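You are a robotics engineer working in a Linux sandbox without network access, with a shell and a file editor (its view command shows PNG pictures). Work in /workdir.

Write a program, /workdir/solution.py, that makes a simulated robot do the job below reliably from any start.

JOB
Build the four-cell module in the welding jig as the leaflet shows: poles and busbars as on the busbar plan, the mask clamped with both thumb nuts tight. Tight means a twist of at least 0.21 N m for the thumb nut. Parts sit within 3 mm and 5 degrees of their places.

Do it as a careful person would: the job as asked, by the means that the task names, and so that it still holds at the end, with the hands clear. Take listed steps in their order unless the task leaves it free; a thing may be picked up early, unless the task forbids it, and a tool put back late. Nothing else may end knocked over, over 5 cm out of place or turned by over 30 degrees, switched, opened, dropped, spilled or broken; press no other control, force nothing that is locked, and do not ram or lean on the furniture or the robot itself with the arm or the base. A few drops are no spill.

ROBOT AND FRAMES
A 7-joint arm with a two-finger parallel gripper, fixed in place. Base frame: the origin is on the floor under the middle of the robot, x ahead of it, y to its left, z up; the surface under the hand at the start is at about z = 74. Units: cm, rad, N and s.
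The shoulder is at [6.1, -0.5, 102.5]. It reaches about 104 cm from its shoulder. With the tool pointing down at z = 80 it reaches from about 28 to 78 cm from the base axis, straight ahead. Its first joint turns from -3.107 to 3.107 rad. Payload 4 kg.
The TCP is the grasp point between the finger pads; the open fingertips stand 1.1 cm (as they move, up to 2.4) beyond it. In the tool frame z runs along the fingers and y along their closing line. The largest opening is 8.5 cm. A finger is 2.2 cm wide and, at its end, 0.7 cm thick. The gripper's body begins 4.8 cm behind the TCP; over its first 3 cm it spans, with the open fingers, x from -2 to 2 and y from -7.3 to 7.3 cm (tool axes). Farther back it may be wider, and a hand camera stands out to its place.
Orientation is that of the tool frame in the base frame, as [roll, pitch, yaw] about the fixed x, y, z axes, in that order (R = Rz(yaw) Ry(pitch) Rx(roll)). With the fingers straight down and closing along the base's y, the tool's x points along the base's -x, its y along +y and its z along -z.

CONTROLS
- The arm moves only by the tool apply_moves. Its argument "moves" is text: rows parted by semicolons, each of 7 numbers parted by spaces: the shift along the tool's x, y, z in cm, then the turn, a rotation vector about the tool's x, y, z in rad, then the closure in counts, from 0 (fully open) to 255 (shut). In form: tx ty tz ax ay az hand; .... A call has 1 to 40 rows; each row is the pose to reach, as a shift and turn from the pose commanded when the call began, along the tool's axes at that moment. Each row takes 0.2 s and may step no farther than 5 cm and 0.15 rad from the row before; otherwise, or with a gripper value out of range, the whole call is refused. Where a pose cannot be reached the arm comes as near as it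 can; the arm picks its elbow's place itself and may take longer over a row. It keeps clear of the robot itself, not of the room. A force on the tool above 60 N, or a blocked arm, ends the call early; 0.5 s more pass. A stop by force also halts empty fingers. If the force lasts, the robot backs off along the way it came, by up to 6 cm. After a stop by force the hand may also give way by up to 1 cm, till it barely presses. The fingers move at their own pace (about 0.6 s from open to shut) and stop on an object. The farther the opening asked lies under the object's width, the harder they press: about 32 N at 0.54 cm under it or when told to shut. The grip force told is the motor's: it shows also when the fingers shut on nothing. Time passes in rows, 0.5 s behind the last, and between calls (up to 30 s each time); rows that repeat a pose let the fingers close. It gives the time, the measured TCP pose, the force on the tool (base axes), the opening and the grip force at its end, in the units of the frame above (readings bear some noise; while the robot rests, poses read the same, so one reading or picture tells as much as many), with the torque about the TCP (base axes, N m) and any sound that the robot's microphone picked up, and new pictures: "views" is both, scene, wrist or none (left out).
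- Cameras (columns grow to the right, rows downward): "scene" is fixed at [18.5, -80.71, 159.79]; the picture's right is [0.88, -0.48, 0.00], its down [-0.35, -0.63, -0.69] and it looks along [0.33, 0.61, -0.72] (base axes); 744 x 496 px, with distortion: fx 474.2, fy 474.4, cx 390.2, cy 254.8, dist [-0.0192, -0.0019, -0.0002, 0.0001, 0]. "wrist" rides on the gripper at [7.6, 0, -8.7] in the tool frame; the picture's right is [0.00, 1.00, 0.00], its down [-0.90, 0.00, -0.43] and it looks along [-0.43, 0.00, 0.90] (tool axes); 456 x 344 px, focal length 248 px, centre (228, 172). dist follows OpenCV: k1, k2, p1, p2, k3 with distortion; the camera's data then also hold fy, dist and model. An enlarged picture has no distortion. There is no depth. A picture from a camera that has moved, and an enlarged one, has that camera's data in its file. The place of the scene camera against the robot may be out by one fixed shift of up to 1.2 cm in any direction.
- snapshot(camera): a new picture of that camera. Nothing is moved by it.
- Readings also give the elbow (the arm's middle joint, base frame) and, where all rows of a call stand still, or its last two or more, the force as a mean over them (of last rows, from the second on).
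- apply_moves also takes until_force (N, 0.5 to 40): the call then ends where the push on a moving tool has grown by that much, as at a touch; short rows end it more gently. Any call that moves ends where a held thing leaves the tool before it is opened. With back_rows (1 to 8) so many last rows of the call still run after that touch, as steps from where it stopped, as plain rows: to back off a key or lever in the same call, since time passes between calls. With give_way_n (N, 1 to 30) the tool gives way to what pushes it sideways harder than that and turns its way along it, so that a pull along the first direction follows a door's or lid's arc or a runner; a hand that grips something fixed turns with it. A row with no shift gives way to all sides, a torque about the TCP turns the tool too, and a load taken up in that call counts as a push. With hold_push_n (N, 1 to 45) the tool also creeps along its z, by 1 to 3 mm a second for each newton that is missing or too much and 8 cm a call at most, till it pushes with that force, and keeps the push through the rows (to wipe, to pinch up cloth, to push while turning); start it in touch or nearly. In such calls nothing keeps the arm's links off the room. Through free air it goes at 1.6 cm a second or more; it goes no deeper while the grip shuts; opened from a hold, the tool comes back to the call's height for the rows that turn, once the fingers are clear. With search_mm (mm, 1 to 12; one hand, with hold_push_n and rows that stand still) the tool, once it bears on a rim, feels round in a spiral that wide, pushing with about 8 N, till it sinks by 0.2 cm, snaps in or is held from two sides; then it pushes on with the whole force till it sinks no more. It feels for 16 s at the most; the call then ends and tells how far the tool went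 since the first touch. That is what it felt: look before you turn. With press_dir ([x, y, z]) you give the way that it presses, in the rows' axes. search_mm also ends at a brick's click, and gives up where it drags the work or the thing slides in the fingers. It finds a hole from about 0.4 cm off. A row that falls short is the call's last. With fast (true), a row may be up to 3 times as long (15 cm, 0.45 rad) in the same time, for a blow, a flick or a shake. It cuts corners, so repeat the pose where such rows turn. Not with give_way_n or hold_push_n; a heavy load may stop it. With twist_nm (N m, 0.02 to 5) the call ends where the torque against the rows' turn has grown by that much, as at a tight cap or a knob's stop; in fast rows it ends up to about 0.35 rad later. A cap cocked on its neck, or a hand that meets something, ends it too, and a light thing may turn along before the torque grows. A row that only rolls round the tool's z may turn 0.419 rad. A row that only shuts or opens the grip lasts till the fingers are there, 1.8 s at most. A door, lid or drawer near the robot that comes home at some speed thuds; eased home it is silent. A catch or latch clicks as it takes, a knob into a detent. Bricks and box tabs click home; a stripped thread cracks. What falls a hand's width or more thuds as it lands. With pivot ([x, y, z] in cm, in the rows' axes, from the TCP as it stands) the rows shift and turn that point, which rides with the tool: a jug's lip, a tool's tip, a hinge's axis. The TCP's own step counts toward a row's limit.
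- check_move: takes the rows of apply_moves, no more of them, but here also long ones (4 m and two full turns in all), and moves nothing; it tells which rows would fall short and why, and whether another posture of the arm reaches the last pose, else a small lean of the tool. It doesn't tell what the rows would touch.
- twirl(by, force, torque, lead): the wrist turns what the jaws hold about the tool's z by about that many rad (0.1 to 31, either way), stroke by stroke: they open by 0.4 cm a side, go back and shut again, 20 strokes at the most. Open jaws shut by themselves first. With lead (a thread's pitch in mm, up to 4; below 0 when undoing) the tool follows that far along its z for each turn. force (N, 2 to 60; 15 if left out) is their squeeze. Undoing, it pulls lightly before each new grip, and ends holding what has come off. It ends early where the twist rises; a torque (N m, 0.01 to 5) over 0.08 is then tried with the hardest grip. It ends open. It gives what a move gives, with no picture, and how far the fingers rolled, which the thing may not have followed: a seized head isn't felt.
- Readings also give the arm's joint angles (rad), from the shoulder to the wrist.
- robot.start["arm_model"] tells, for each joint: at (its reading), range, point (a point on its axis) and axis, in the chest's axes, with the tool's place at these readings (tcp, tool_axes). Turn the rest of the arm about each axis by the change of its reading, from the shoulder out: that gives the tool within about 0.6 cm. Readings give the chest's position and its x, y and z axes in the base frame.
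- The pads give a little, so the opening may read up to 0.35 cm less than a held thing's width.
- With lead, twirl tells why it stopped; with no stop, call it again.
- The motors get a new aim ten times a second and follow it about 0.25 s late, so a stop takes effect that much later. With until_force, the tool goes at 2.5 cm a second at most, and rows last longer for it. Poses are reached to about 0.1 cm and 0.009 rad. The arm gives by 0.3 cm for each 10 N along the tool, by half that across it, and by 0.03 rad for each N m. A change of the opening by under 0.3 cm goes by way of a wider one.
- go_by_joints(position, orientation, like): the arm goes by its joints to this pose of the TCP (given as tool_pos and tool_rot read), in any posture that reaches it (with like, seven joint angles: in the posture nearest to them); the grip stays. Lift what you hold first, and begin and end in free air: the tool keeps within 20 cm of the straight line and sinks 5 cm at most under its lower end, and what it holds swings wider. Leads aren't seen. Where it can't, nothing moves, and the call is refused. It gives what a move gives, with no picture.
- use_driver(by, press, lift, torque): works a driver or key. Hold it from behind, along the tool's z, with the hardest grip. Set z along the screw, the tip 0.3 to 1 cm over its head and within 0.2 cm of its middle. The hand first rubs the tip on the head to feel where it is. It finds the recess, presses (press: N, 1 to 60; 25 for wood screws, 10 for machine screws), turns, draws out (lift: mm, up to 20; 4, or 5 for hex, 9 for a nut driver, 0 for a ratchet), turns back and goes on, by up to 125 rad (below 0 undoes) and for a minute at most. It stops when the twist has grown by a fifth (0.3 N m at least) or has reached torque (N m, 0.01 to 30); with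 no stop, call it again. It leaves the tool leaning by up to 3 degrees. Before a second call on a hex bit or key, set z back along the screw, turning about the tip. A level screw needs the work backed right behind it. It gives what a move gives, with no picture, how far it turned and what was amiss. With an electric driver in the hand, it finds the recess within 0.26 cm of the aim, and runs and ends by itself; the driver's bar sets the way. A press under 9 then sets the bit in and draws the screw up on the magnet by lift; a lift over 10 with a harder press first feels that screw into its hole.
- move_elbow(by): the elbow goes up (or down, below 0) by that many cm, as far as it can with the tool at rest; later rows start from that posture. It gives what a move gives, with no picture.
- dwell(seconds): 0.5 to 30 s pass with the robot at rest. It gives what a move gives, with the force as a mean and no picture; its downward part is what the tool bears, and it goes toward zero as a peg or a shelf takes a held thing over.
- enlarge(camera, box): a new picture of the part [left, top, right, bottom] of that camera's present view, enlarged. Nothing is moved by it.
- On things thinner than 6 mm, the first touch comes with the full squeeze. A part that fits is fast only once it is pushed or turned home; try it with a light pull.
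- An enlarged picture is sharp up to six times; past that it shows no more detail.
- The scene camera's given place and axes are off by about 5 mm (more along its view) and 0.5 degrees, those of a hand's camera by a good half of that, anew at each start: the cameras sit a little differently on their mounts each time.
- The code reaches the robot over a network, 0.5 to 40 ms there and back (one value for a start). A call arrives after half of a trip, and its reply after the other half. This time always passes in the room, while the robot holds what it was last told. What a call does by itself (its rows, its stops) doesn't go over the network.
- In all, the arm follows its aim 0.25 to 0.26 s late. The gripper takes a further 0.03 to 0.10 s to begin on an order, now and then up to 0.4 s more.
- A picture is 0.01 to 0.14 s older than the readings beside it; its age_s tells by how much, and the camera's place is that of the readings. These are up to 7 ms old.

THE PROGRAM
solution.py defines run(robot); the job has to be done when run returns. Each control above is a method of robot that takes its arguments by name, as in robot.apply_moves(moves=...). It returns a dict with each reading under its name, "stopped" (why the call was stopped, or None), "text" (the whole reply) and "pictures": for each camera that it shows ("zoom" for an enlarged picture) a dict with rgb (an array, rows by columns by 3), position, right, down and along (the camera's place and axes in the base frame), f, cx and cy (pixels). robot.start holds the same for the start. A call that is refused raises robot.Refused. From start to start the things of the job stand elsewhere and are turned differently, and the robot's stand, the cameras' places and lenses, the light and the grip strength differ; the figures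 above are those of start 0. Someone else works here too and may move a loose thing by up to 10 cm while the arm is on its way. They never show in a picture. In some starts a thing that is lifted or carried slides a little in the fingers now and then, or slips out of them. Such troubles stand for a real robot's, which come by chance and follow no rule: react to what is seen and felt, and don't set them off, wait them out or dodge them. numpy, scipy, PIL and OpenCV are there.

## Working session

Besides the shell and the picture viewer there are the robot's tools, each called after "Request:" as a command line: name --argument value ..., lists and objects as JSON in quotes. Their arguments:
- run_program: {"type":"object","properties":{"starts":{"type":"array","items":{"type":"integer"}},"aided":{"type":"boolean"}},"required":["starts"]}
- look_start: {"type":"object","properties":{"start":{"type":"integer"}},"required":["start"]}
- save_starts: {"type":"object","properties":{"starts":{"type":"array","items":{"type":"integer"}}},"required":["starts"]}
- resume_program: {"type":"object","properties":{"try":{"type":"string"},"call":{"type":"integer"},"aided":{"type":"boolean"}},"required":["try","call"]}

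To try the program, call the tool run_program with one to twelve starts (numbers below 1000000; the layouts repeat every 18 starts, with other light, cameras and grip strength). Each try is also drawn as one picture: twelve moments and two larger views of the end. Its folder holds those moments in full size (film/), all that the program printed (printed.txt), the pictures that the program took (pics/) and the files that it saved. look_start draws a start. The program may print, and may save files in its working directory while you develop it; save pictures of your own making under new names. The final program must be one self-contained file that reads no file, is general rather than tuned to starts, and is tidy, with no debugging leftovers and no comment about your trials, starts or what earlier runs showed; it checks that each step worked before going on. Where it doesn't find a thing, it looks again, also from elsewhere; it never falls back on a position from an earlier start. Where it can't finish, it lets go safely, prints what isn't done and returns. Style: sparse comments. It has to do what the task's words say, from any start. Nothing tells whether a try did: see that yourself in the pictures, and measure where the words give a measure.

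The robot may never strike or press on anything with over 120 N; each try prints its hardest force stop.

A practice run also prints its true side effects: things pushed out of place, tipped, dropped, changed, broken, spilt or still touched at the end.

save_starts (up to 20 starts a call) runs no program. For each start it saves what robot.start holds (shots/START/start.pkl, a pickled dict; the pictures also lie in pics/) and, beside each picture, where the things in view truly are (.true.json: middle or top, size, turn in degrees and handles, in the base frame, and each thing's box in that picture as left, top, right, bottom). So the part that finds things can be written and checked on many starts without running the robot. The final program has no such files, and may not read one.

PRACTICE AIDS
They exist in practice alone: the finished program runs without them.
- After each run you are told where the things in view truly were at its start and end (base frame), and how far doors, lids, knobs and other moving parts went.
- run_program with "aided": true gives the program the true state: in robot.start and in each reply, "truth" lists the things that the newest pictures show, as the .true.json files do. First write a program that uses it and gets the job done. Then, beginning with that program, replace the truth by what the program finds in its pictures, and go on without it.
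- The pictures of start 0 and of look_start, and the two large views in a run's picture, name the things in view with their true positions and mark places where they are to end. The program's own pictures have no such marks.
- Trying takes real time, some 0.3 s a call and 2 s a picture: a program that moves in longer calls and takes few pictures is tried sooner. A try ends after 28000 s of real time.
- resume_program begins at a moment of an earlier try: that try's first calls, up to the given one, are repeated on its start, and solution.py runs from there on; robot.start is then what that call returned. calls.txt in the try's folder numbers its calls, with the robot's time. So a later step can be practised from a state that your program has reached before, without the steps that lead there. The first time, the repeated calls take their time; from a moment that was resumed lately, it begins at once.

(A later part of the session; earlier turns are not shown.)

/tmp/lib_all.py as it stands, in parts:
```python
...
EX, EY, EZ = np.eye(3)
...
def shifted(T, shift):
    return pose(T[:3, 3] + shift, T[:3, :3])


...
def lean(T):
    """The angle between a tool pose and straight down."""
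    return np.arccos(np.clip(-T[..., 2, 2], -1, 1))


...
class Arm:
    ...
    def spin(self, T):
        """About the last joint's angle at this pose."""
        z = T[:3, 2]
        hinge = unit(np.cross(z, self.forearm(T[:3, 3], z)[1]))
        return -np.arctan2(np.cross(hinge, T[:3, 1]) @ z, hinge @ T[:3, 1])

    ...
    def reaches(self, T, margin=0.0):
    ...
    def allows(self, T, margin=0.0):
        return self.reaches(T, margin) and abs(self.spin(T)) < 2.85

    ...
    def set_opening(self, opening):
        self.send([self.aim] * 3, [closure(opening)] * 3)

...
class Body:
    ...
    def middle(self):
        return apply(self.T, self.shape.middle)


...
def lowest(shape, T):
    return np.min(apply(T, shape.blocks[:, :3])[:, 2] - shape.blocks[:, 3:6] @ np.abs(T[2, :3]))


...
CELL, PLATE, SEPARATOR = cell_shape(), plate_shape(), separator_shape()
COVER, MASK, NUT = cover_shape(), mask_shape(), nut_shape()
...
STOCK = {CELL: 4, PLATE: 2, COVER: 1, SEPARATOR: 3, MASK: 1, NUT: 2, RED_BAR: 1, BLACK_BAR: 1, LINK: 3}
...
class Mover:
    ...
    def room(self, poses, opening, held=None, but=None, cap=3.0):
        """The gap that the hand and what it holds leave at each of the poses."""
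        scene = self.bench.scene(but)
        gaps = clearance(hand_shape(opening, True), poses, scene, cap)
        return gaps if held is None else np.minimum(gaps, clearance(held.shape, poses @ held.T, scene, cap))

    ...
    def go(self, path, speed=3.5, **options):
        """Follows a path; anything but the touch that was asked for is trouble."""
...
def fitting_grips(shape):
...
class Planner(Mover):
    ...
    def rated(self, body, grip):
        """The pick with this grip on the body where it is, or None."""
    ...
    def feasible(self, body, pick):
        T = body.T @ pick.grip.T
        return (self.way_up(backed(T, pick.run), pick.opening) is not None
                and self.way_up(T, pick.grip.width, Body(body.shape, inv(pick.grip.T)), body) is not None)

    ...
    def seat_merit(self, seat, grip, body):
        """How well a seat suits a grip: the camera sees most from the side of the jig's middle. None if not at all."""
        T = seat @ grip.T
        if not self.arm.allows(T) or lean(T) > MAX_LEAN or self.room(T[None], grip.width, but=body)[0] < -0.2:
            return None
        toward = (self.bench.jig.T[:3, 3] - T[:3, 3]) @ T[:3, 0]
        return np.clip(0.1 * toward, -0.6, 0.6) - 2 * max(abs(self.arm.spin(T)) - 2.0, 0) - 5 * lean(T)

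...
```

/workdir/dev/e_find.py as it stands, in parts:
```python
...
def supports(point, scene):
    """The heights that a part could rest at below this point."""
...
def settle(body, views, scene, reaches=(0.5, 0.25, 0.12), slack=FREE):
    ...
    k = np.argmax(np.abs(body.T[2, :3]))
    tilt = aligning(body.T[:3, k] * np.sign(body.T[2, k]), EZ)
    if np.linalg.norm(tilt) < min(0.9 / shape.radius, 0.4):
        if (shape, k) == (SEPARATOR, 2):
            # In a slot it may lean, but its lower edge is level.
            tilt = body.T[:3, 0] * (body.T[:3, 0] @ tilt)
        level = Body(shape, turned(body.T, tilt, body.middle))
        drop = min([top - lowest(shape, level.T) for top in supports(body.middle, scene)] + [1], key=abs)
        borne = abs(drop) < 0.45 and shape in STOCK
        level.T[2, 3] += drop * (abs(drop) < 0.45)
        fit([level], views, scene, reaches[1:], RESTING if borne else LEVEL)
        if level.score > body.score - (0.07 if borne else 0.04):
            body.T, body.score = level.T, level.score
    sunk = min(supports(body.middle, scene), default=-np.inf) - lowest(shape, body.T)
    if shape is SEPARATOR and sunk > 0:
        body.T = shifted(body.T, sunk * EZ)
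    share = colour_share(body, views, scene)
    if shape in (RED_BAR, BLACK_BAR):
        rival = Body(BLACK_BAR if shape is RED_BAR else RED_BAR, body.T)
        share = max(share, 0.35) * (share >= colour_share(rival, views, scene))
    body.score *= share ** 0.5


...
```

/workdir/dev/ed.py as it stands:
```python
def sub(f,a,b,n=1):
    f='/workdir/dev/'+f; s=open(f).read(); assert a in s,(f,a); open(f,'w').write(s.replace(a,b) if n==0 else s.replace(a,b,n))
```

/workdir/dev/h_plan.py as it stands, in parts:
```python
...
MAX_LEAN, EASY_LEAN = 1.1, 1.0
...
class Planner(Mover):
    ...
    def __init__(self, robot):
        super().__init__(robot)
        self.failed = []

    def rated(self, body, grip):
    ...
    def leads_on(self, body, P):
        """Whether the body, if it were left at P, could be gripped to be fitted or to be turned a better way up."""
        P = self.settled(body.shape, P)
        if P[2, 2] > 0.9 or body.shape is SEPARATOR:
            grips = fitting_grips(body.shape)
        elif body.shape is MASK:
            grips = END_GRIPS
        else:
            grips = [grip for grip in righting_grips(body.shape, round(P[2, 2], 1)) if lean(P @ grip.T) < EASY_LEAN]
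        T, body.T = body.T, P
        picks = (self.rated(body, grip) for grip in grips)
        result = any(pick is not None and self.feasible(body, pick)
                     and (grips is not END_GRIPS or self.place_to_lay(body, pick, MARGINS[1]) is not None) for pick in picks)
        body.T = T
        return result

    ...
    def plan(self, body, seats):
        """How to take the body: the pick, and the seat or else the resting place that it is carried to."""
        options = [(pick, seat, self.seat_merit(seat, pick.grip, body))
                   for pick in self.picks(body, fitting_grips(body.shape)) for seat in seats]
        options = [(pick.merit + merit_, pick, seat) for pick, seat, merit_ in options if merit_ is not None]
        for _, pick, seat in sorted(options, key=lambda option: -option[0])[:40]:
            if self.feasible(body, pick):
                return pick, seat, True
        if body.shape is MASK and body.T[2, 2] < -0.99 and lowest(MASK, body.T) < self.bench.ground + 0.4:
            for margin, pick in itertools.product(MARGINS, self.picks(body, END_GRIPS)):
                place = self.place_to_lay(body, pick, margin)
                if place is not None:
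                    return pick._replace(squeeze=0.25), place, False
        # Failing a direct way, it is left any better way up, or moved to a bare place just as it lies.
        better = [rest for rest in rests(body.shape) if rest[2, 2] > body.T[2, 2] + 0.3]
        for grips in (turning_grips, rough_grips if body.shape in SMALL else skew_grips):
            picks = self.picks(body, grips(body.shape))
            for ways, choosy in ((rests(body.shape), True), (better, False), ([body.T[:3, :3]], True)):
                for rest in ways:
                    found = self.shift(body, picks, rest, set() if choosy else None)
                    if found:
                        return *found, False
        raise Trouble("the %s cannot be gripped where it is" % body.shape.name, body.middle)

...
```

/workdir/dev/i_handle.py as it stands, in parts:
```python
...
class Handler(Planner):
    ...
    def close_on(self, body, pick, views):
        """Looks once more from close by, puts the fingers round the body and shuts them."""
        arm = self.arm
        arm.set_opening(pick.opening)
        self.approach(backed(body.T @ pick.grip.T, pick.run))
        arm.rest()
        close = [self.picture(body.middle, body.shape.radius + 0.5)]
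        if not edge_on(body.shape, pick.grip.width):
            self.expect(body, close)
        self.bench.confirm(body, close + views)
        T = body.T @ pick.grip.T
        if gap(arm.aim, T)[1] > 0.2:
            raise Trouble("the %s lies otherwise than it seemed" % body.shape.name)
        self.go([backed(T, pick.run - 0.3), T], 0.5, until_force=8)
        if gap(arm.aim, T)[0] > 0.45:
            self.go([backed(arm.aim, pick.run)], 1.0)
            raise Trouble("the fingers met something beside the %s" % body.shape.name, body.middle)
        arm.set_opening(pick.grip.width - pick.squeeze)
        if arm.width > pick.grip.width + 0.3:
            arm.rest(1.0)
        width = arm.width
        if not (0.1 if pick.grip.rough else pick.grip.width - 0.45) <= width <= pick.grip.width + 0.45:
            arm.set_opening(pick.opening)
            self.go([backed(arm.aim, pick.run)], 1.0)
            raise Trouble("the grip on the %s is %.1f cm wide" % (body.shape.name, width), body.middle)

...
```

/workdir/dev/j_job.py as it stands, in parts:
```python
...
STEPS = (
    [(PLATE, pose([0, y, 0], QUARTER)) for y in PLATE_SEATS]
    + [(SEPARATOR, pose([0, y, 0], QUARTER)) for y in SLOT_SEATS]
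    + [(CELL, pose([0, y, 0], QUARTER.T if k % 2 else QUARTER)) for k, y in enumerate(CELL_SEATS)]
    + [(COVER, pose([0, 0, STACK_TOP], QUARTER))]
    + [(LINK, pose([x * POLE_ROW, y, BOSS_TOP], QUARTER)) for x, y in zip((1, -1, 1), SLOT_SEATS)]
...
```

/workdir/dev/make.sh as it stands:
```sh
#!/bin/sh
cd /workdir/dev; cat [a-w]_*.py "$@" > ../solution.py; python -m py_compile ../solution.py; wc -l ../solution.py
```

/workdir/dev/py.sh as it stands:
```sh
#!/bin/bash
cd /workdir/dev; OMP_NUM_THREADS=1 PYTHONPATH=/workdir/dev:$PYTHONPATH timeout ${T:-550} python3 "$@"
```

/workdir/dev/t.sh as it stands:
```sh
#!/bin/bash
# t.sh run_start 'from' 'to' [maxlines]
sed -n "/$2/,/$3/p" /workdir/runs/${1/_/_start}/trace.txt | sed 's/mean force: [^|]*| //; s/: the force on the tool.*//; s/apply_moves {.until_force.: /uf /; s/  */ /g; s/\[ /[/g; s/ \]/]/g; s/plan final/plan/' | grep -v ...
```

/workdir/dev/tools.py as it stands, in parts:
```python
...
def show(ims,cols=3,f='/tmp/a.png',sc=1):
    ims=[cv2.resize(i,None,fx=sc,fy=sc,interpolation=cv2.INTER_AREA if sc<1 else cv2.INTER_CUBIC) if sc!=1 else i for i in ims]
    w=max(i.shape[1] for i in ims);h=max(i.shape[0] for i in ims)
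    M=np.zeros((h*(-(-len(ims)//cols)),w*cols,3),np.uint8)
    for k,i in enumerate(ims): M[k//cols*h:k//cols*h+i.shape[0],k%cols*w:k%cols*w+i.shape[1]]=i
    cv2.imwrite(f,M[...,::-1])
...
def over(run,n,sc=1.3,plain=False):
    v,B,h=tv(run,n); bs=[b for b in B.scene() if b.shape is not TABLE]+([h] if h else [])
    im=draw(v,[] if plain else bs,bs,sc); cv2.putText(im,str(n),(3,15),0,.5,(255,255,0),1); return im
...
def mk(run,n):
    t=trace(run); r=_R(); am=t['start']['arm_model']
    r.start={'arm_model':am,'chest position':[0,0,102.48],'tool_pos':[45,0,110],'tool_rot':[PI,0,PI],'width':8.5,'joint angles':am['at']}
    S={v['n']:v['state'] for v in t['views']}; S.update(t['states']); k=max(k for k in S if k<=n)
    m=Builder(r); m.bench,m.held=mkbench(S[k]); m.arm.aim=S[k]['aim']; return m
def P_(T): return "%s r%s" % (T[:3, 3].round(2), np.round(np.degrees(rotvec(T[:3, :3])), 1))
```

Request:
run_program --starts '[126,131,122,127]'

```text
start 126: the program ran to its end; ended at 823 s after 546 calls; force stops 0; side effects: none; picture: runs/029_start126/film.png
truly, at the start (base frame, cm): flat cell middle [41.8, 20.8, 80.0], turned 146.0 degrees; flat cell middle [69.7, 3.5, 80.0], turned -121.0 degrees; flat cell middle [56.7, 43.2, 80.0], turned -114.0 degrees; flat cell middle [47.0, -6.4, 80.0], turned 125.0 degrees; end plate middle [76.7, 25.6, 80.0], turned -41.0 degrees; end plate middle [78.7, 14.0, 80.0], turned 51.0 degrees; separator middle [64.5, 22.7, 79.7], turned -90.0 degrees; separator middle [64.5, 18.9, 79.7], turned -90.0 degrees; insulating cover middle [59.5, -36.5, 76.0], turned -90.0 degrees; link busbar middle [53.5, -29.0, 76.4], turned -90.0 degrees; link busbar middle [53.6, -36.3, 76.4], turned -99.0 degrees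; link busbar middle [53.5, -44.0, 76.4], turned -90.0 degrees; red end busbar middle [48.5, -29.0, 76.4], turned -90.0 degrees; black end busbar middle [48.5, -36.5, 76.4], turned -90.0 degrees; welding mask middle [72.6, -14.2, 74.9], turned -84.0 degrees; thumb nut middle [43.2, -16.1, 74.8], turned 110.0 degrees
truly, at the end (base frame, cm): flat cell middle [41.8, 20.8, 80.0], turned 146.0 degrees; flat cell middle [69.7, 3.5, 80.0], turned -121.0 degrees; flat cell middle [56.7, 43.2, 80.0], turned -114.0 degrees; flat cell middle [47.0, -6.5, 80.0], turned 124.0 degrees; end plate middle [76.7, 25.6, 80.0], turned -41.0 degrees; end plate middle [78.7, 14.0, 80.0], turned 51.0 degrees; separator middle [61.0, -9.1, 80.1], turned 90.0 degrees; separator middle [61.0, -5.9, 80.1], turned -90.0 degrees; separator middle [61.0, -2.9, 80.1], turned -90.0 degrees; insulating cover middle [59.5, -36.5, 76.0], turned -90.0 degrees; link busbar middle [53.5, -29.0, 76.4], turned -90.0 degrees; link busbar middle [53.6, -36.3, 76.4], turned -99.0 degrees; link busbar middle [53.5, -44.0, 76.4], turned -90.0 degrees; red end busbar middle [48.5, -29.0, 76.4], turned -90.0 degrees; black end busbar middle [48.5, -36.5, 76.4], turned -90.0 degrees; welding mask middle [72.6, -14.2, 74.9], turned -84.0 degrees
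Setback: forced put back.
Setback: forced flat.
Setback: the separator is no longer where it was.
Setback: the grip on the separator is 0.0 cm wide.
Setback: the separator slipped out of the fingers.
Setback: the separator could not be set upright.
Setback: the grip on the separator is 0.0 cm wide.
Setback: the grip on the separator is 0.0 cm wide.
The module is built and both thumb nuts are tight.

start 131: the program ran to its end; ended at 448 s after 293 calls; force stops 0; side effects: none; picture: runs/029_start131/film.png
truly, at the start (base frame, cm): flat cell middle [39.8, 37.6, 75.3], turned 79.0 degrees; flat cell middle [68.6, 8.0, 80.0], turned -61.0 degrees; flat cell middle [40.5, 2.8, 80.0], turned 149.0 degrees; flat cell middle [43.2, -13.2, 80.0], turned 106.0 degrees; end plate middle [75.8, 24.1, 80.0], turned -48.0 degrees; end plate middle [58.7, 37.9, 80.0], turned 169.0 degrees; separator middle [59.5, 17.7, 79.7], turned -90.0 degrees; separator middle [59.5, 13.9, 79.7], turned -90.0 degrees; separator middle [59.5, 10.1, 79.7], turned -90.0 degrees; insulating cover middle [54.5, -41.5, 76.0], turned -90.0 degrees; link busbar middle [48.5, -34.0, 76.4], turned -90.0 degrees; link busbar middle [48.5, -41.5, 76.4], turned -90.0 degrees; link busbar middle [48.5, -49.0, 76.4], turned -90.0 degrees; red end busbar middle [43.5, -34.0, 76.4], turned -90.0 degrees; black end busbar middle [43.5, -41.5, 76.4], turned -90.0 degrees; welding mask middle [67.3, -44.2, 75.5], turned -93.0 degrees
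truly, at the end (base frame, cm): flat cell middle [39.8, 37.6, 75.3], turned 79.0 degrees; flat cell middle [68.6, 8.0, 80.0], turned -61.0 degrees; flat cell middle [40.5, 2.8, 80.0], turned 149.0 degrees; flat cell middle [43.2, -13.2, 80.0], turned 106.0 degrees; end plate middle [75.8, 24.1, 80.0], turned -48.0 degrees; end plate middle [58.7, 37.9, 80.0], turned 169.0 degrees; separator middle [56.1, -11.0, 80.1], turned -90.0 degrees; separator middle [56.0, -14.1, 80.1], turned 90.0 degrees; separator middle [56.1, -7.8, 80.1], turned -90.0 degrees; insulating cover middle [54.5, -41.5, 76.0], turned -90.0 degrees; link busbar middle [48.5, -34.0, 76.4], turned -90.0 degrees; link busbar middle [48.5, -41.5, 76.4], turned -90.0 degrees; link busbar middle [48.5, -49.0, 76.4], turned -90.0 degrees; red end busbar middle [43.5, -34.0, 76.4], turned -90.0 degrees; black end busbar middle [43.5, -41.5, 76.4], turned -90.0 degrees; welding mask middle [67.3, -44.2, 75.5], turned -93.0 degrees
Setback: forced put back.
Setback: the separator slipped out of the fingers.
Setback: forced flat.
The module is built and both thumb nuts are tight.

start 122: the program ran to its end; ended at 432 s after 278 calls; force stops 0; side effects: none; picture: runs/029_start122/film.png
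truly, at the start (base frame, cm): flat cell middle [40.2, 10.2, 77.9], turned 179.0 degrees; flat cell middle [26.7, 27.3, 80.0], turned 154.0 degrees; flat cell middle [44.0, 48.5, 76.7], turned -9.0 degrees; flat cell middle [59.2, 22.2, 80.0], turned -49.0 degrees; end plate middle [25.3, 12.2, 80.0], turned 79.0 degrees; end plate middle [53.8, 38.0, 80.8], turned -16.0 degrees; separator middle [49.5, 27.7, 79.7], turned -90.0 degrees; separator middle [49.5, 23.9, 79.7], turned -90.0 degrees; separator middle [49.5, 20.1, 79.7], turned -90.0 degrees; insulating cover middle [44.5, -31.5, 76.0], turned -90.0 degrees; link busbar middle [38.5, -24.0, 76.4], turned -90.0 degrees; link busbar middle [38.5, -31.5, 76.4], turned -90.0 degrees; link busbar middle [38.5, -38.8, 76.4], turned -85.0 degrees; red end busbar middle [33.5, -24.0, 76.4], turned -90.0 degrees; black end busbar middle [33.5, -31.5, 76.4], turned -90.0 degrees; welding mask middle [38.3, -52.8, 74.9], turned 178.0 degrees
truly, at the end (base frame, cm): flat cell middle [40.2, 10.2, 77.9], turned 179.0 degrees; flat cell middle [26.7, 27.3, 80.0], turned 154.0 degrees; flat cell middle [44.0, 48.5, 76.7], turned -9.0 degrees; flat cell middle [59.2, 22.2, 80.0], turned -49.0 degrees; end plate middle [25.3, 12.2, 80.0], turned 79.0 degrees; end plate middle [53.8, 38.0, 80.8], turned -16.0 degrees; separator middle [46.0, -4.1, 80.1], turned -90.0 degrees; separator middle [46.0, -1.0, 80.1], turned -90.0 degrees; separator middle [46.0, 2.1, 80.1], turned -90.0 degrees; insulating cover middle [44.5, -31.5, 76.0], turned -90.0 degrees; link busbar middle [38.5, -24.0, 76.4], turned -90.0 degrees; link busbar middle [38.5, -31.5, 76.4], turned -90.0 degrees; link busbar middle [38.5, -38.8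, 76.4], turned -85.0 degrees; red end busbar middle [33.5, -24.0, 76.4], turned -90.0 degrees; black end busbar middle [33.5, -31.5, 76.4], turned -90.0 degrees; welding mask middle [38.3, -52.8, 74.9], turned 178.0 degrees
Setback: forced put back.
Setback: forced flat.
Setback: the separator is no longer where it was.
Setback: the separator sits askew in the fingers.
The module is built and both thumb nuts are tight.

start 127: the program ran to its end; ended at 375 s after 245 calls; force stops 0; side effects: none; picture: runs/029_start127/film.png
truly, at the start (base frame, cm): flat cell middle [44.3, -6.1, 80.0], turned -13.0 degrees; flat cell middle [75.4, -3.3, 80.0], turned 39.0 degrees; flat cell middle [56.2, 8.9, 80.8], turned -17.0 degrees; end plate middle [62.3, 37.4, 80.0], turned -137.0 degrees; end plate middle [78.7, 14.9, 80.0], turned -5.0 degrees; separator middle [64.5, 17.7, 79.7], turned -90.0 degrees; separator middle [64.5, 13.9, 79.7], turned -90.0 degrees; separator middle [64.5, 10.1, 79.7], turned -90.0 degrees; insulating cover middle [59.5, -41.5, 76.0], turned -90.0 degrees; link busbar middle [51.8, -33.9, 75.8], turned -90.0 degrees; link busbar middle [53.5, -41.5, 76.4], turned -90.0 degrees; link busbar middle [53.5, -49.0, 76.4], turned -90.0 degrees; red end busbar middle [48.5, -34.0, 76.4], turned -90.0 degrees; black end busbar middle [48.5, -41.5, 76.4], turned -90.0 degrees; welding mask middle [72.3, -40.9, 75.6], turned 72.0 degrees; thumb nut middle [41.4, -53.5, 74.8], turned -11.0 degrees
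truly, at the end (base frame, cm): flat cell middle [44.3, -6.1, 80.0], turned -13.0 degrees; flat cell middle [40.7, 24.3, 80.0], turned 162.0 degrees; flat cell middle [75.4, -3.3, 80.0], turned 39.0 degrees; flat cell middle [56.2, 8.9, 80.8], turned -17.0 degrees; end plate middle [62.3, 37.4, 80.0], turned -137.0 degrees; end plate middle [78.7, 14.9, 80.0], turned -5.0 degrees; separator middle [61.0, -14.1, 80.1], turned -90.0 degrees; separator middle [61.1, -11.0, 80.1], turned -90.0 degrees; separator middle [61.0, -7.9, 80.1], turned -90.0 degrees; insulating cover middle [59.5, -41.5, 76.0], turned -90.0 degrees; link busbar middle [51.8, -33.9, 75.8], turned -90.0 degrees; link busbar middle [53.5, -41.5, 76.4], turned -90.0 degrees; link busbar middle [53.5, -49.0, 76.4], turned -90.0 degrees; red end busbar middle [48.5, -34.0, 76.4], turned -90.0 degrees; black end busbar middle [48.5, -41.5, 76.4], turned -90.0 degrees; welding mask middle [72.3, -40.9, 75.6], turned 72.0 degrees
Setback: forced put back.
Setback: forced flat.
Setback: the separator is no longer where it was.
The module is built and both thumb nuts are tight.
```

```bash
cd /workdir/dev; W=150 ./t.sh 029_126 'forced flat' 'END' 200 | grep -v -E "confirm (cell|end|thumb|mask|cover|link|red|black)|low route|lowered|give way" | head -90
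```

```text
 278.2 #176 TROUBLE mount forced flat
 278.2 #176 recover 
 278.2 #176 put_aside
 278.2 #176 set_down 
 283.1 #179 hold [-0.01 -0.01 10.06] pitch -0.1 0.86 jig [-15.16 10.72 2.55] up [-0.14 0.16] yaw -83.4 w 0.28 F [0.1 -0.1 -0.2]
 287.4 #181 uf 3} [45.91 4.5 83.95] F [0.1 0.3 0.1] w 0.28 stopped in row 9
 290.7 #183 left at [-15.08 10.46 -1.32] r[-0. -0.1 -83.5]
 290.7 #183 look_again 
 311.7 #200 STEP 2 separator [-0.67, 0.707, -1.004, 1.398, 0.642, 1.274, 1.679]
 311.7 #200 plan True open 2.5/0.3 run 3.4 lean 0.00/0.00 spin 0.00 merit 2.54 to [61. -9.02 75.2] r[0. 0. -89.9]
 311.7 #200 take separator[45.9 4.5 74.01] r[0. -0.1 -83.4] 
 311.7 #200 plan True open 2.5/0.3 run 3.4 lean 0.00/0.00 spin 0.00 merit 2.54 to [61. -9.02 75.2] r[0. 0. -89.9]
 324.1 #206 confirm separator False [45.9 4.5 74.01] r[0. -0.1 -83.4] 0.00
 324.1 #206 TROUBLE take the separator is no longer where it was
 324.1 #206 recover 
 324.1 #206 look_again 
 344.1 #223 confirm separator False [45.9 4.5 74.01] r[0. -0.1 -83.4] 0.00
 344.1 #223 seek separator 1 614 ['[48.39 -3.62 74.16] r[-83. 59.3 83.] 0.67'] cpu 1
 344.1 #223 STEP 2 separator [-0.801, 0.459, -1.319, 1.902, 0.55, 1.086, 1.59]
 344.1 #223 plan False open 8.4/6.2 run 2.9 lean 0.20/0.20 spin 2.23 merit 1.48 to [51.4 41.5 74.15] r[-127.3 0. 127.3]
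 344.1 #223 take separator[48.39 -3.62 74.16] r[-83. 59.3 83.] 
 344.1 #223 plan False open 8.4/6.2 run 2.9 lean 0.20/0.20 spin 2.23 merit 1.48 to [51.4 41.5 74.15] r[-127.3 0. 127.3]
 350.7 #226 confirm separator True [48.39 -3.68 74.16] r[-82.8 59. 83.] 0.83
 350.7 #226 plan False open 8.4/6.2 run 2.5 lean 0.19/0.20 spin 1.34 merit 1.68 to [50.8 42.6 74.15] r[-127.3 0. 127.3]
 355.9 #230 confirm separator True [48.46 -3.78 74.16] r[-82.5 59.1 83.3] 0.82
 355.9 #230 confirm separator True [48.44 -3.78 74.17] r[-82.6 58.7 82.9] 0.74
 366.4 #236 TROUBLE take the grip on the separator is 0.0 cm wide
 366.4 #236 recover 
 366.4 #236 look_again 
 384.2 #253 confirm separator False [48.44 -3.78 74.17] r[-82.6 58.7 82.9] 0.74
 384.2 #253 seek separator 1 612 ['[51.28 -2.65 74.16] r[-81.1 60.8 81.1] 0.70'] cpu 1
 384.2 #253 STEP 2 separator [-0.199, -0.005, -0.145, 2.196, -0.038, 0.658, -2.098]
 384.2 #253 plan False open 7.2/6.2 run 1.8 lean 0.20/0.20 spin 1.27 merit 1.03 to [51.4 41.5 74.15] r[-127.3 0. 127.3]
 384.2 #253 take separator[51.28 -2.65 74.16] r[-81.1 60.8 81.1] 
 384.2 #253 plan False open 7.2/6.2 run 1.8 lean 0.20/0.20 spin 1.27 merit 1.03 to [51.4 41.5 74.15] r[-127.3 0. 127.3]
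 395.8 #256 confirm separator True [51.35 -2.79 74.17] r[-80.2 60.4 81.9] 0.79
 395.8 #256 plan False open 7.2/6.2 run 1.8 lean 0.18/0.20 spin 1.32 merit 1.12 to [51.4 41.5 74.15] r[-127.3 0. 127.3]
 401.2 #260 confirm separator True [51.34 -2.86 74.16] r[-80.5 60.4 81.5] 0.80
 401.2 #260 confirm separator True [51.35 -2.81 74.19] r[-80.4 61. 82.] 0.75
 405.9 #263 set_down 
 411.5 #266 hold [-6.82 -0.01 3.33] pitch 79.2 0.47 jig [-9.57 47.61 2.86] up [-57.29 0.2] yaw -17.8 w 6.17 F [0.7 0.7 -0.1]
 415.8 #268 uf 3} [44.23 41.49 76.16] F [-0.5 -0.3 0.5] w 6.17 stopped in row 8
 419.1 #270 left at [-9.37 47.4 -1.05] r[-127.1 0.3 127.]
 419.1 #270 take separator[51.55 41.45 74.17] r[-127.2 0.2 127.] 
 419.1 #270 plan False open 8.4/6.2 run 2.4 lean 0.59/0.59 spin 0.89 merit 2.04 to [51.4 41.5 74.15] r[-127.3 0. 127.3]
 423.3 #273 confirm separator True [51.77 41.3 74.15] r[-125.4 1.5 127.8] 0.78
 423.3 #273 plan False open 8.4/6.2 run 2.4 lean 0.57/0.59 spin 0.96 merit 2.05 to [51.4 41.5 74.15] r[-127.3 0. 127.3]
 428.1 #277 confirm separator True [51.88 41.28 74.16] r[-125.6 1.5 127.5] 0.80
 428.1 #277 confirm separator True [51.64 41.29 74.16] r[-126.3 1.7 127.] 0.81
 432.9 #280 set_down 
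 436.5 #283 hold [-5.9 -0.03 6.33] pitch 56.6 0.88 jig [-9.19 47.56 2.83] up [-57.3 0.11] yaw -78.5 w 6.2 F [-0.7 -0.2 -0.2]
 440.1 #285 uf 3} [43.1 41.54 76.88] F [-1. -0.5 4.9] w 0.0 stopped in row 5
 440.1 #285 TROUBLE set_down the separator slipped out of the fingers
 440.1 #285 recover 
 440.1 #285 look_again 
 459.4 #302 seek separator 1 616 ['[51.6 41.85 74.15] r[126.5 1.8 -126.5] 0.72'] cpu 1
 459.4 #302 STEP 2 separator [0.745, 0.375, -0.007, 1.716, -0.021, 0.764, -2.142]
 459.4 #302 plan False open 8.4/6.2 run 2.4 lean 0.59/0.59 spin 0.89 merit 2.00 to [51.4 41.5 74.15] r[-127.3 0. 127.3]
 459.4 #302 take separator[51.6 41.85 74.15] r[126.5 1.8 -126.5] 
 459.4 #302 plan False open 8.4/6.2 run 2.4 lean 0.59/0.59 spin 0.89 merit 2.00 to [51.4 41.5 74.15] r[-127.3 0. 127.3]
 470.6 #305 confirm separator True [51.88 41.9 74.16] r[125.2 1.6 -127.6] 0.76
 470.6 #305 plan False open 8.4/6.2 run 2.4 lean 0.57/0.59 spin 0.96 merit 2.02 to [51.4 41.5 74.15] r[-127.3 0. 127.3]
 475.2 #309 confirm separator True [51.81 41.9 74.16] r[126.3 1.6 -126.6] 0.85
 475.2 #309 confirm separator True [51.92 41.9 74.16] r[125.9 1.6 -126.9] 0.72
 480.2 #312 set_down 
 483.8 #315 hold [-5.74 -0.03 6.2] pitch 57.0 0.81 jig [-9.63 47.56 2.88] up [-57.29 0.11] yaw -31.0 w 6.22 F [1. -0.5 -0.7]
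 487.9 #317 uf 3} [43.12 41.54 76.17] F [0.6 -0.7 0.] w 6.22 stopped in row 8
 491.2 #319 left at [-9.61 47.47 -1.13] r[-127.2 0.1 127.3]
 491.2 #319 take separator[51.31 41.52 74.16] r[-127.2 -0. 127.3] 
 491.2 #319 plan False open 8.4/6.2 run 2.4 lean 0.59/0.59 spin 0.88 merit 2.00 to [51.4 41.5 74.15] r[-127.3 0. 127.3]
 495.1 #322 confirm separator True [51.44 41.53 74.16] r[-125.7 0.6 128.2] 0.77
 495.1 #322 plan False open 8.4/6.2 run 1.8 lean 0.18/0.20 spin -1.13 merit 1.86 to [51.4 41.5 74.15] r[-127.3 0. 127.3]
 505.1 #326 confirm separator True [51.11 41.48 74.18] r[-127.2 0.7 126.9] 0.84
 505.1 #326 confirm separator True [51.14 41.51 74.25] r[-127.5 0.6 126.3] 0.70
 509.9 #329 set_down 
 513.4 #332 hold [8.28 -0.05 3.81] pitch -78.2 0.87 jig [-9.64 47.51 2.55] up [-57.29 -0.12] yaw -156.4 w 6.21 F [-0.1 -0.3 -0.8]
 517.6 #334 uf 3} [42.62 41.49 76.06] F [0.9 -0.2 0.9] w 6.21 stopped in row 9
 520.9 #336 left at [-9.4 47.48 -1.16] r[127.5 -0.1 -127.]
 520.9 #336 take separator[51.52 41.53 74.2] r[127.5 -0. -126.9] 
 520.9 #336 plan False open 8.4/6.2 run 2.4 lean 0.59/0.59 spin 0.88 merit 2.00 to [51.4 41.5 74.15] r[-127.3 0. 127.3]
 529.2 #339 confirm separator True [51.81 41.63 74.16] r[125.7 0.6 -128.1] 0.75
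 529.2 #339 plan False open 8.4/6.2 run 1.8 lean 0.18/0.20 spin -1.10 merit 1.86 to [51.4 41.5 74.15] r[-127.3 0. 127.3]
 539.2 #343 confirm separator True [51.5 41.6 74.18] r[127. 0.4 -126.8] 0.84
 539.2 #343 confirm separator True [51.5 41.62 74.29] r[127.8 0.7 -126.1] 0.79
 544.4 #346 set_down 
 548.0 #349 hold [8.35 0.02 3.8] pitch -78.5 0.93 jig [-9.69 47.36 2.5] up [-57.29 -0.06] yaw -165.4 w 6.2 F [-0.3 1.3 -0.3]
 552.2 #351 uf 3} [42.5 41.47 76.05] F [-0.5 0.3 -0.3] w 6.2 stopped in row 9
 555.5 #353 left at [-9.47 47.42 -1.19] r[-127.6 0.1 126.9]
 555.5 #353 take separator[51.45 41.47 74.21] r[-127.6 -0.1 126.9] 
 555.5 #353 plan False open 8.4/6.2 run 2.4 lean 0.59/0.59 spin 0.87 merit 2.00 to [51.4 41.5 74.15] r[-127.3 0. 127.3]
```

```bash
cd /workdir/dev; cat > /tmp/r6.py <<'E'
from tools import *
run='029_start126'
for n in (277,326):
    m=mk(run,n); body=m.bench.loose[-1]; print(P_(body.T),m.bench.ground, lowest(SEPARATOR,body.T))
    seats=m.seats(*STEPS[4])
    for g in fitting_grips(SEPARATOR)[2:]:
        T=body.T@g.T
        if lean(T)<1.3:
            p=m.rated(body,g)
            print('lean %.2f'%lean(T),m.arm.allows(T,0.3),m.arm.reaches(T),'spin %.2f'%m.arm.spin(T),'room %.2f'%m.room(T[None],g.width,but=body)[0],p and p.merit,p and m.feasible(body,p),[m.seat_merit(s,g,body) for s in seats])
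ims=[over(run,k,1.2) for k in (226,230,277,326)]
show(ims,2)
E
./py.sh /tmp/r6.py; W=150 ./t.sh 029_126 'could not be set' 'END' 200 | grep -v -E "confirm (cell|end|thumb|mask|cover|link|red|black)|low route|lowered|give way" | head -50
```

```text
[51.77 41.3  74.15] r[-125.4    1.5  127.8] 74.00364631315591 74.00364631315591
lean 0.73 True True spin -2.56 room 0.14 0.5078224018758349 True [None, None]
lean 0.73 True True spin -2.58 room -0.46 None None [None, None]
lean 0.93 False False spin -2.82 room 0.13 None None [np.float64(-2.9017064990873647), None]
lean 0.93 False False spin -2.83 room -0.47 None None [np.float64(-2.8529015688000023), None]
lean 0.73 True True spin 0.59 room 0.14 0.7048787645770941 True [None, None]
lean 0.73 True True spin 0.57 room -0.46 None None [None, None]
lean 0.93 False False spin 0.32 room -0.85 None None [np.float64(-3.793114487467847), np.float64(-3.9626354864460542)]
lean 0.93 False False spin 0.31 room -1.44 None None [np.float64(-3.8376459123947897), np.float64(-3.9523070354630545)]
[51.44 41.53 74.16] r[-125.7    0.6  128.2] 74.00364631315591 74.00364631315591
lean 0.73 True True spin -2.57 room 0.13 0.5061226793570194 True [None, None]
lean 0.73 True True spin -2.59 room -0.47 None None [None, None]
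lean 0.93 False False spin -2.83 room 0.13 None None [np.float64(-2.9017064990873647), None]
lean 0.93 False False spin -2.85 room -0.47 None None [np.float64(-2.8529015688000023), None]
lean 0.73 True True spin 0.57 room 0.13 0.7059589670616441 True [None, None]
lean 0.73 True True spin 0.55 room -0.47 None None [None, None]
lean 0.93 False False spin 0.31 room -0.85 None None [np.float64(-3.793114487467847), np.float64(-3.9626354864460542)]
lean 0.93 False False spin 0.30 room -1.45 None None [np.float64(-3.8376459123947897), np.float64(-3.9523070354630545)]
 610.6 #387 TROUBLE mount the separator could not be set upright
 610.6 #387 recover 
 610.6 #387 look_again 
 628.8 #404 confirm separator True [51.23 41.55 74.15] r[127.3 0.1 -127.3] 0.74
 628.8 #404 STEP 2 separator [0.922, 0.368, 0.225, 1.724, -0.14, 0.771, -2.044]
 628.8 #404 plan False open 8.4/6.2 run 1.8 lean 0.20/0.20 spin -1.13 merit 1.70 to [51.4 41.5 74.15] r[-127.3 0. 127.3]
 628.8 #404 take separator[51.23 41.55 74.15] r[127.3 0.1 -127.3] 
 628.8 #404 plan False open 8.4/6.2 run 1.8 lean 0.20/0.20 spin -1.13 merit 1.70 to [51.4 41.5 74.15] r[-127.3 0. 127.3]
 635.0 #407 confirm separator True [51.17 41.58 74.21] r[127.6 0. -126.9] 0.80
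 635.0 #407 plan False open 8.4/6.2 run 1.8 lean 0.20/0.20 spin -1.14 merit 1.69 to [51.4 41.5 74.15] r[-127.3 0. 127.3]
 639.6 #411 confirm separator True [51.17 41.56 74.18] r[127.4 0. -127.1] 0.83
 639.6 #411 confirm separator True [51.17 41.57 74.19] r[127.2 -0.4 -127.] 0.85
 648.8 #417 TROUBLE take the grip on the separator is 0.0 cm wide
 648.8 #417 recover 
 648.8 #417 look_again 
 668.2 #434 confirm separator True [51.4 42.36 74.15] r[127.1 0.5 -127.1] 0.76
 668.2 #434 STEP 2 separator [0.398, 0.677, -0.805, 1.333, 0.529, 1.237, 1.777]
 668.2 #434 plan False open 8.4/6.2 run 2.9 lean 0.20/0.20 spin 2.46 merit 1.92 to [51.4 41.5 74.15] r[-127.3 0. 127.3]
 668.2 #434 take separator[51.4 42.36 74.15] r[127.1 0.5 -127.1] 
 668.2 #434 plan False open 8.4/6.2 run 2.9 lean 0.20/0.20 spin 2.46 merit 1.92 to [51.4 41.5 74.15] r[-127.3 0. 127.3]
 672.1 #437 confirm separator True [51.42 42.35 74.16] r[127.1 0.5 -127.2] 0.70
 672.1 #437 plan False open 8.4/6.2 run 2.9 lean 0.20/0.20 spin 2.46 merit 1.92 to [51.4 41.5 74.15] r[-127.3 0. 127.3]
 676.6 #441 confirm separator True [51.48 42.37 74.16] r[126.6 0.5 -127.6] 0.81
 676.6 #441 confirm separator True [51.47 42.36 74.16] r[126.6 0.6 -127.7] 0.78
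 681.8 #444 set_down 
 685.3 #447 hold [-8.49 -0.02 0.42] pitch 101.1 0.82 jig [-9.48 47.52 2.84] up [-57.3 0.11] yaw -148.9 w 6.17 F [-0.6 -0.2 -0.4]
 689.4 #449 uf 3} [43.1 41.55 76.13] F [-0.2 -0.4 1.3] w 6.17 stopped in row 7
 692.7 #451 left at [-9.58 47.47 -1.15] r[-127. 0.1 127.2]
 692.7 #451 take separator[51.34 41.52 74.16] r[-127.1 -0.1 127.2] 
 692.7 #451 plan False open 8.4/6.2 run 2.9 lean 0.20/0.20 spin 2.47 merit 1.92 to [51.4 41.5 74.15] r[-127.3 0. 127.3]
 696.1 #454 confirm separator True [51.32 41.55 74.17] r[127.2 0. -127.1] 0.77
 696.1 #454 plan False open 8.4/6.2 run 2.9 lean 0.20/0.20 spin 2.46 merit 1.92 to [51.4 41.5 74.15] r[-127.3 0. 127.3]
 700.9 #458 confirm separator True [51.39 41.57 74.15] r[126.7 0.2 -127.7] 0.81
 700.9 #458 confirm separator True [51.37 41.56 74.16] r[126.6 0.3 -127.9] 0.79
 706.1 #461 set_down 
 709.6 #464 hold [-8.42 -0.01 -0.07] pitch 105.6 0.69 jig [-9.46 47.7 3.18] up [-57.14 -0.32] yaw -0.2 w 6.19 F [-0.6 -0.5 -1.1]
 714.1 #466 uf 3} [43.35 41.52 76.21] F [1. 0.3 0.7] w 6.19 stopped in row 9
 717.4 #468 left at [-9.43 47.47 -1.17] r[127.6 -0. -126.9]
 717.4 #468 take separator[51.49 41.52 74.21] r[127.6 0.1 -126.8] 
 717.4 #468 plan False open 8.4/6.2 run 2.9 lean 0.19/0.20 spin 2.46 merit 1.92 to [51.4 41.5 74.15] r[-127.3 0. 127.3]
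 720.8 #471 confirm separator True [51.42 41.44 74.16] r[-126.9 0.6 126.9] 0.76
 720.8 #471 plan False open 8.4/6.2 run 2.9 lean 0.20/0.20 spin 2.46 merit 1.92 to [51.4 41.5 74.15] r[-127.3 0. 127.3]
 725.5 #475 confirm separator True [51.51 41.44 74.16] r[-126.4 0.6 127.4] 0.81
 725.5 #475 confirm separator True [51.5 41.44 74.16] r[-126.4 0.6 127.4] 0.78
 730.7 #478 set_down 
 734.3 #481 hold [-8.48 -0.02 0.49] pitch 101.5 0.81 jig [-9.57 47.48 2.56] up [-57.29 0.19] yaw -154.9 w 6.22 F [0.1 0.1 -0.6]
 738.3 #483 uf 3} [43.04 41.52 76.16] F [-0.4 -0.1 0.1] w 6.22 stopped in row 7
 741.6 #485 left at [-9.67 47.42 -1.27] r[-127. 0.4 127.3]
 741.6 #485 take separator[51.25 41.47 74.16] r[-127. 0.3 127.4] 
 741.6 #485 plan False open 8.4/6.2 run 2.9 lean 0.20/0.20 spin 2.46 merit 1.92 to [51.4 41.5 74.15] r[-127.3 0. 127.3]
```

View /tmp/a.png

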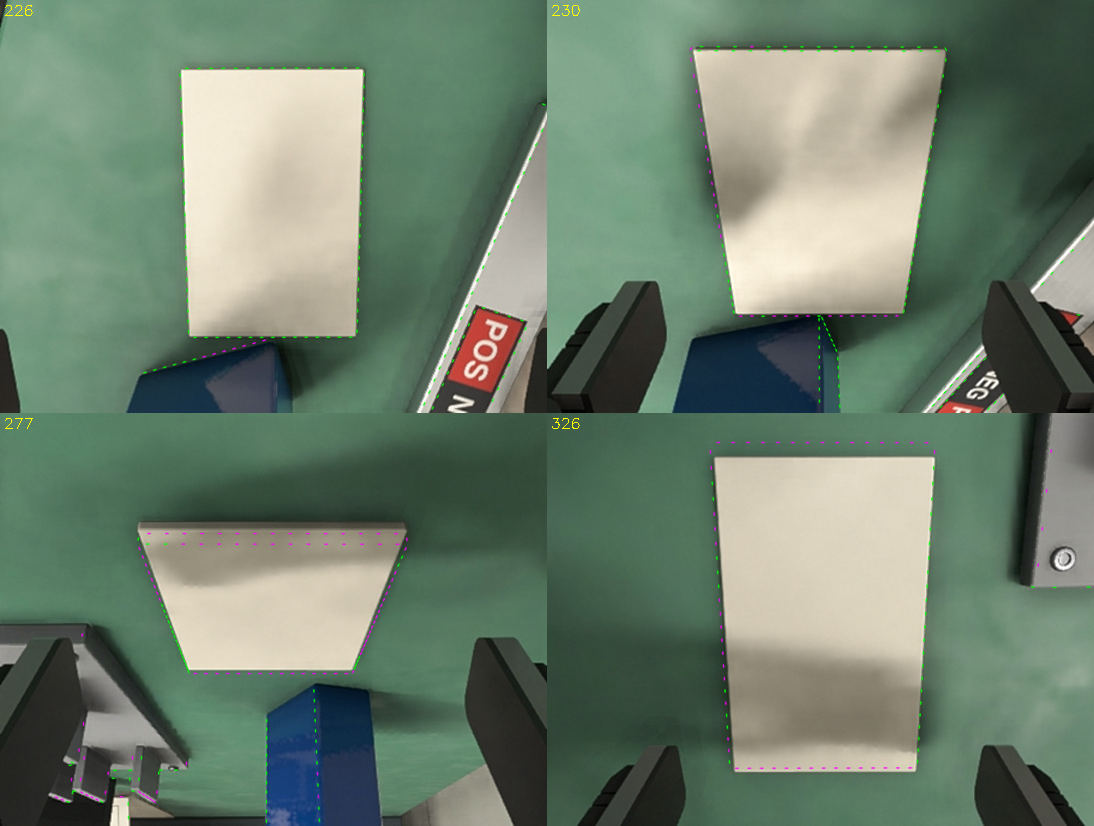

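```bash
cd /workdir/dev; cat > /tmp/e6.py <<'E'
from ed import sub
sub('e_find.py','''        borne = abs(drop) < 0.45 and shape in STOCK
        level.T[2, 3] += drop * (abs(drop) < 0.45)
''','''        sunk = shape is SEPARATOR and 0 < drop < 0.9
        borne = sunk or abs(drop) < 0.45 and shape in STOCK
        level.T[2, 3] += drop * (sunk or abs(drop) < 0.45)
''')
sub('e_find.py','''        if level.score > body.score - (0.07 if borne else 0.04):
            body.T, body.score = level.T, level.score
    sunk = min(supports(body.middle, scene), default=-np.inf) - lowest(shape, body.T)
    if shape is SEPARATOR and sunk > 0:
        body.T = shifted(body.T, sunk * EZ)
''','''        if level.score > body.score - (0.25 if sunk else 0.07 if borne else 0.04):
            body.T, body.score = level.T, level.score
''')
sub('h_plan.py','''        self.failed = []
''','''        self.failed, self.goals = [], []
''')
sub('h_plan.py','''            grips = fitting_grips(body.shape)
        elif''','''            grips = (grip for grip in fitting_grips(body.shape) if lean(P @ grip.T) < MAX_LEAN
                     and (not self.goals or any(self.seat_merit(seat, grip, body) is not None for seat in self.goals)))
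        elif''')
sub('h_plan.py','''that it is carried to."""
        options =''','''that it is carried to."""
        self.goals = seats
        options =''')
sub('i_handle.py','''        arm.set_opening(pick.grip.width - pick.squeeze)
''','''        if body.shape in (SEPARATOR, COVER) and body.middle[2] < self.bench.ground + 0.4:
            # So thin a part is only caught with the fingertips right on the table.
            arm.set_opening(min(pick.opening, pick.grip.width + 0.9))
            self.go([shifted(arm.aim, -0.8 * EZ)], 0.12, until_force=3)
        arm.set_opening(pick.grip.width - pick.squeeze)
''')
E
PYTHONPATH=/workdir/dev:$PYTHONPATH python /tmp/e6.py; ./make.sh x_dev.py; cp -r /workdir/dev/[a-x]_*.py /tmp/; mkdir -p old/v11; cp [a-x]_*.py old/v11/; W=150 ./t.sh 029_131 'forced put' 'forced flat' 200 | grep -v -E "confirm (cell|end|thumb|mask|cover|link|red|black)|plan " | head -60
```

```text
2656 ../solution.py
 134.0 #74 TROUBLE mount forced put back
 134.0 #74 recover 
 134.0 #74 hover 
 134.0 #74 low route 3.5 2 10 top 107
 138.4 #77 hold [0.01 0.02 10.06] pitch 0.1 0.81 jig [3.45 21.23 5.33] up [-0.81 -1.18] yaw -89.7 w 0.28 F [0.6 1.2 -0.7]
 138.4 #77 insert 
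 140.7 #80 hold [-0.02 0.02 10.06] pitch 0.5 0.90 jig [3.5 21.21 2.22] up [0.1 -1.49] yaw -89.7 w 0.28 F [0.2 0.1 0.]
 146.0 #83 uf 5.0} [59.52 10. 84.82] F [-0.5 0.3 -0.3] w 0.28 stopped in row 7
 146.0 #83 lowered to 0.02
 149.1 #85 left at [3.6 21.14 -0.4] r[1. 1.2 -89.7]
 149.1 #85 STEP 0 separator [-0.058, 0.726, -0.401, 1.386, 0.274, 1.075, -0.374]
 149.1 #85 take separator[59.49 10.25 74.75] r[1.1 0.9 -89.7] 
 157.8 #91 confirm separator True [59.57 10.27 74.76] r[1.3 1.3 -89.3] 0.81
 162.4 #95 confirm separator True [59.57 10.29 74.76] r[1.4 1.4 -89.3] 0.81
 167.7 #98 hover 
 167.7 #98 low route 3.5 13 2 top 107
 172.0 #101 hold [0.19 0.02 10.06] pitch -0.6 0.90 jig [-0.02 3.16 8.03] up [-0.29 -0.16] yaw -90.2 w 0.27 F [-0.2 0.3 0.3]
 172.0 #101 insert 
 174.4 #104 hold [0.19 0.01 10.06] pitch -0.8 0.90 jig [0.04 3.16 4.79] up [-0.52 -0.17] yaw -90.2 w 0.27 F [-0.1 0.1 -0.5]
 180.2 #107 uf 5.0} [55.9 -7.88 85.47] F [-0.9 0.3 0.2] w 0.27 stopped in row 5
 180.2 #107 lowered to 0.25
 181.2 #109 hold [-0.14 0.01 10.06] pitch 1.6 0.87 jig [-0.33 3.13 0.24] up [2.3 -0.25] yaw -90.2 w 0.27 F [0. -0.1 1.4]
 182.2 #110 give way False
 184.6 #114 hold [-0.05 0.03 10.06] pitch 1.2 0.85 jig [-0.14 3.16 0.68] up [0.16 0.03] yaw -90.2 w 0.27 F [-2.6 -2. -0.1]
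 186.4 #117 hold [0.05 0.03 10.06] pitch -0.4 0.83 jig [-0.01 3.16 0.76] up [-1.28 0.03] yaw -90.2 w 0.27 F [-2.6 -0.8 0.3]
 189.6 #120 uf 5.75} [55.98 -7.83 85.45] F [-0.7 -1. -0.3] w 0.27 stopped in row 6
 189.6 #120 lowered to 0.23
 190.6 #122 hold [0. 0.02 10.06] pitch -0.2 0.88 jig [-0.04 3.16 0.25] up [0.1 -0.11] yaw -89.9 w 0.27 F [-0.1 0. 0.]
 191.6 #123 give way False
 194.6 #125 left at [-0.04 3.06 0.23] r[-0. -0. -89.8]
 201.4 #130 inspect separator [-0.04 0.11 0.06] r[1. 0.1 0.1] 0.87 ev 111 views 2
 201.4 #130 STEP 1 separator [-0.08, 0.531, 0.168, 1.393, -0.089, 1.222, -1.972]
 201.4 #130 take separator[59.51 14.04 74.76] r[1.1 -1.1 89.8] 
 213.4 #136 confirm separator True [59.48 14.02 74.77] r[1.2 -1. 90.3] 0.86
 218.0 #141 confirm separator True [59.49 14.05 74.76] r[1.2 -1.2 90.2] 0.82
 223.2 #144 hover 
 223.2 #144 low route 3.5 13 7 top 105
 226.7 #145 apply_moves {} [56.09 -10.91 97.76] F [1.7 -0.2 -3.7] w 0.0 joints allow a turn about the tool's z of: [4.014, -3.665] | heard: thud, thud
 226.7 #145 TROUBLE hover the separator slipped out of the fingers
 226.7 #145 recover 
 226.7 #145 look_again 
 246.2 #162 seek separator 1 610 ['[67.91 -20.28 74.24] r[-49.8 80.4 53.3] 0.75'] cpu 1
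 246.2 #162 STEP 1 separator [-0.119, 0.218, 0.171, 1.937, -0.089, 0.693, -2.073]
 246.2 #162 take separator[59.52 17.76 74.76] r[0.8 0.8 -89.8] 
 259.8 #168 confirm separator True [59.49 17.83 74.77] r[1. 1.2 -89.9] 0.89
 264.8 #172 confirm separator True [59.51 17.86 74.76] r[1.3 1.3 -89.9] 0.83
 270.3 #175 hover 
 270.3 #175 low route 3.5 5 7 top 106
 275.1 #178 hold [0.04 0.02 10.06] pitch -0.3 0.89 jig [0.2 0.03 8.05] up [-0.18 -0.05] yaw -90.3 w 0.26 F [0.1 -0.4 0.5]
 275.1 #178 insert 
 277.5 #181 hold [0.02 0.02 10.06] pitch 0.6 0.89 jig [0.01 -0.01 4.93] up [0.64 -0.06] yaw -90.2 w 0.26 F [-0.6 -0.1 -0.8]
 283.1 #184 uf 5.0} [56. -10.93 85.57] F [-0.4 -0.2 0.4] w 0.26 stopped in row 4
 283.1 #184 lowered to 0.35
 284.1 #186 hold [-0.01 0.02 10.06] pitch 0.2 0.77 jig [-0.03 0.04 0.35] up [0.38 -0.12] yaw -90.2 w 0.26 F [0.7 -0.5 -0.3]
 285.1 #187 give way False
 287.5 #191 hold [0.06 0.02 10.06] pitch -0.8 0.83 jig [0.05 0.05 0.85] up [-0.68 -0.14] yaw -90.2 w 0.26 F [0. -0.8 -0.4]
 289.6 #193 uf 5.75} [55.99 -10.91 85.57] F [0.9 -0.6 0.3] w 0.26 stopped in row 4
 289.6 #193 lowered to 0.36
 290.6 #195 hold [0.01 0.02 10.06] pitch 0.2 0.80 jig [-0.01 0.07 0.36] up [0.16 -0.02] yaw -90.2 w 0.26 F [0.7 -1.3 -0.1]
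 292.5 #197 give way True
```

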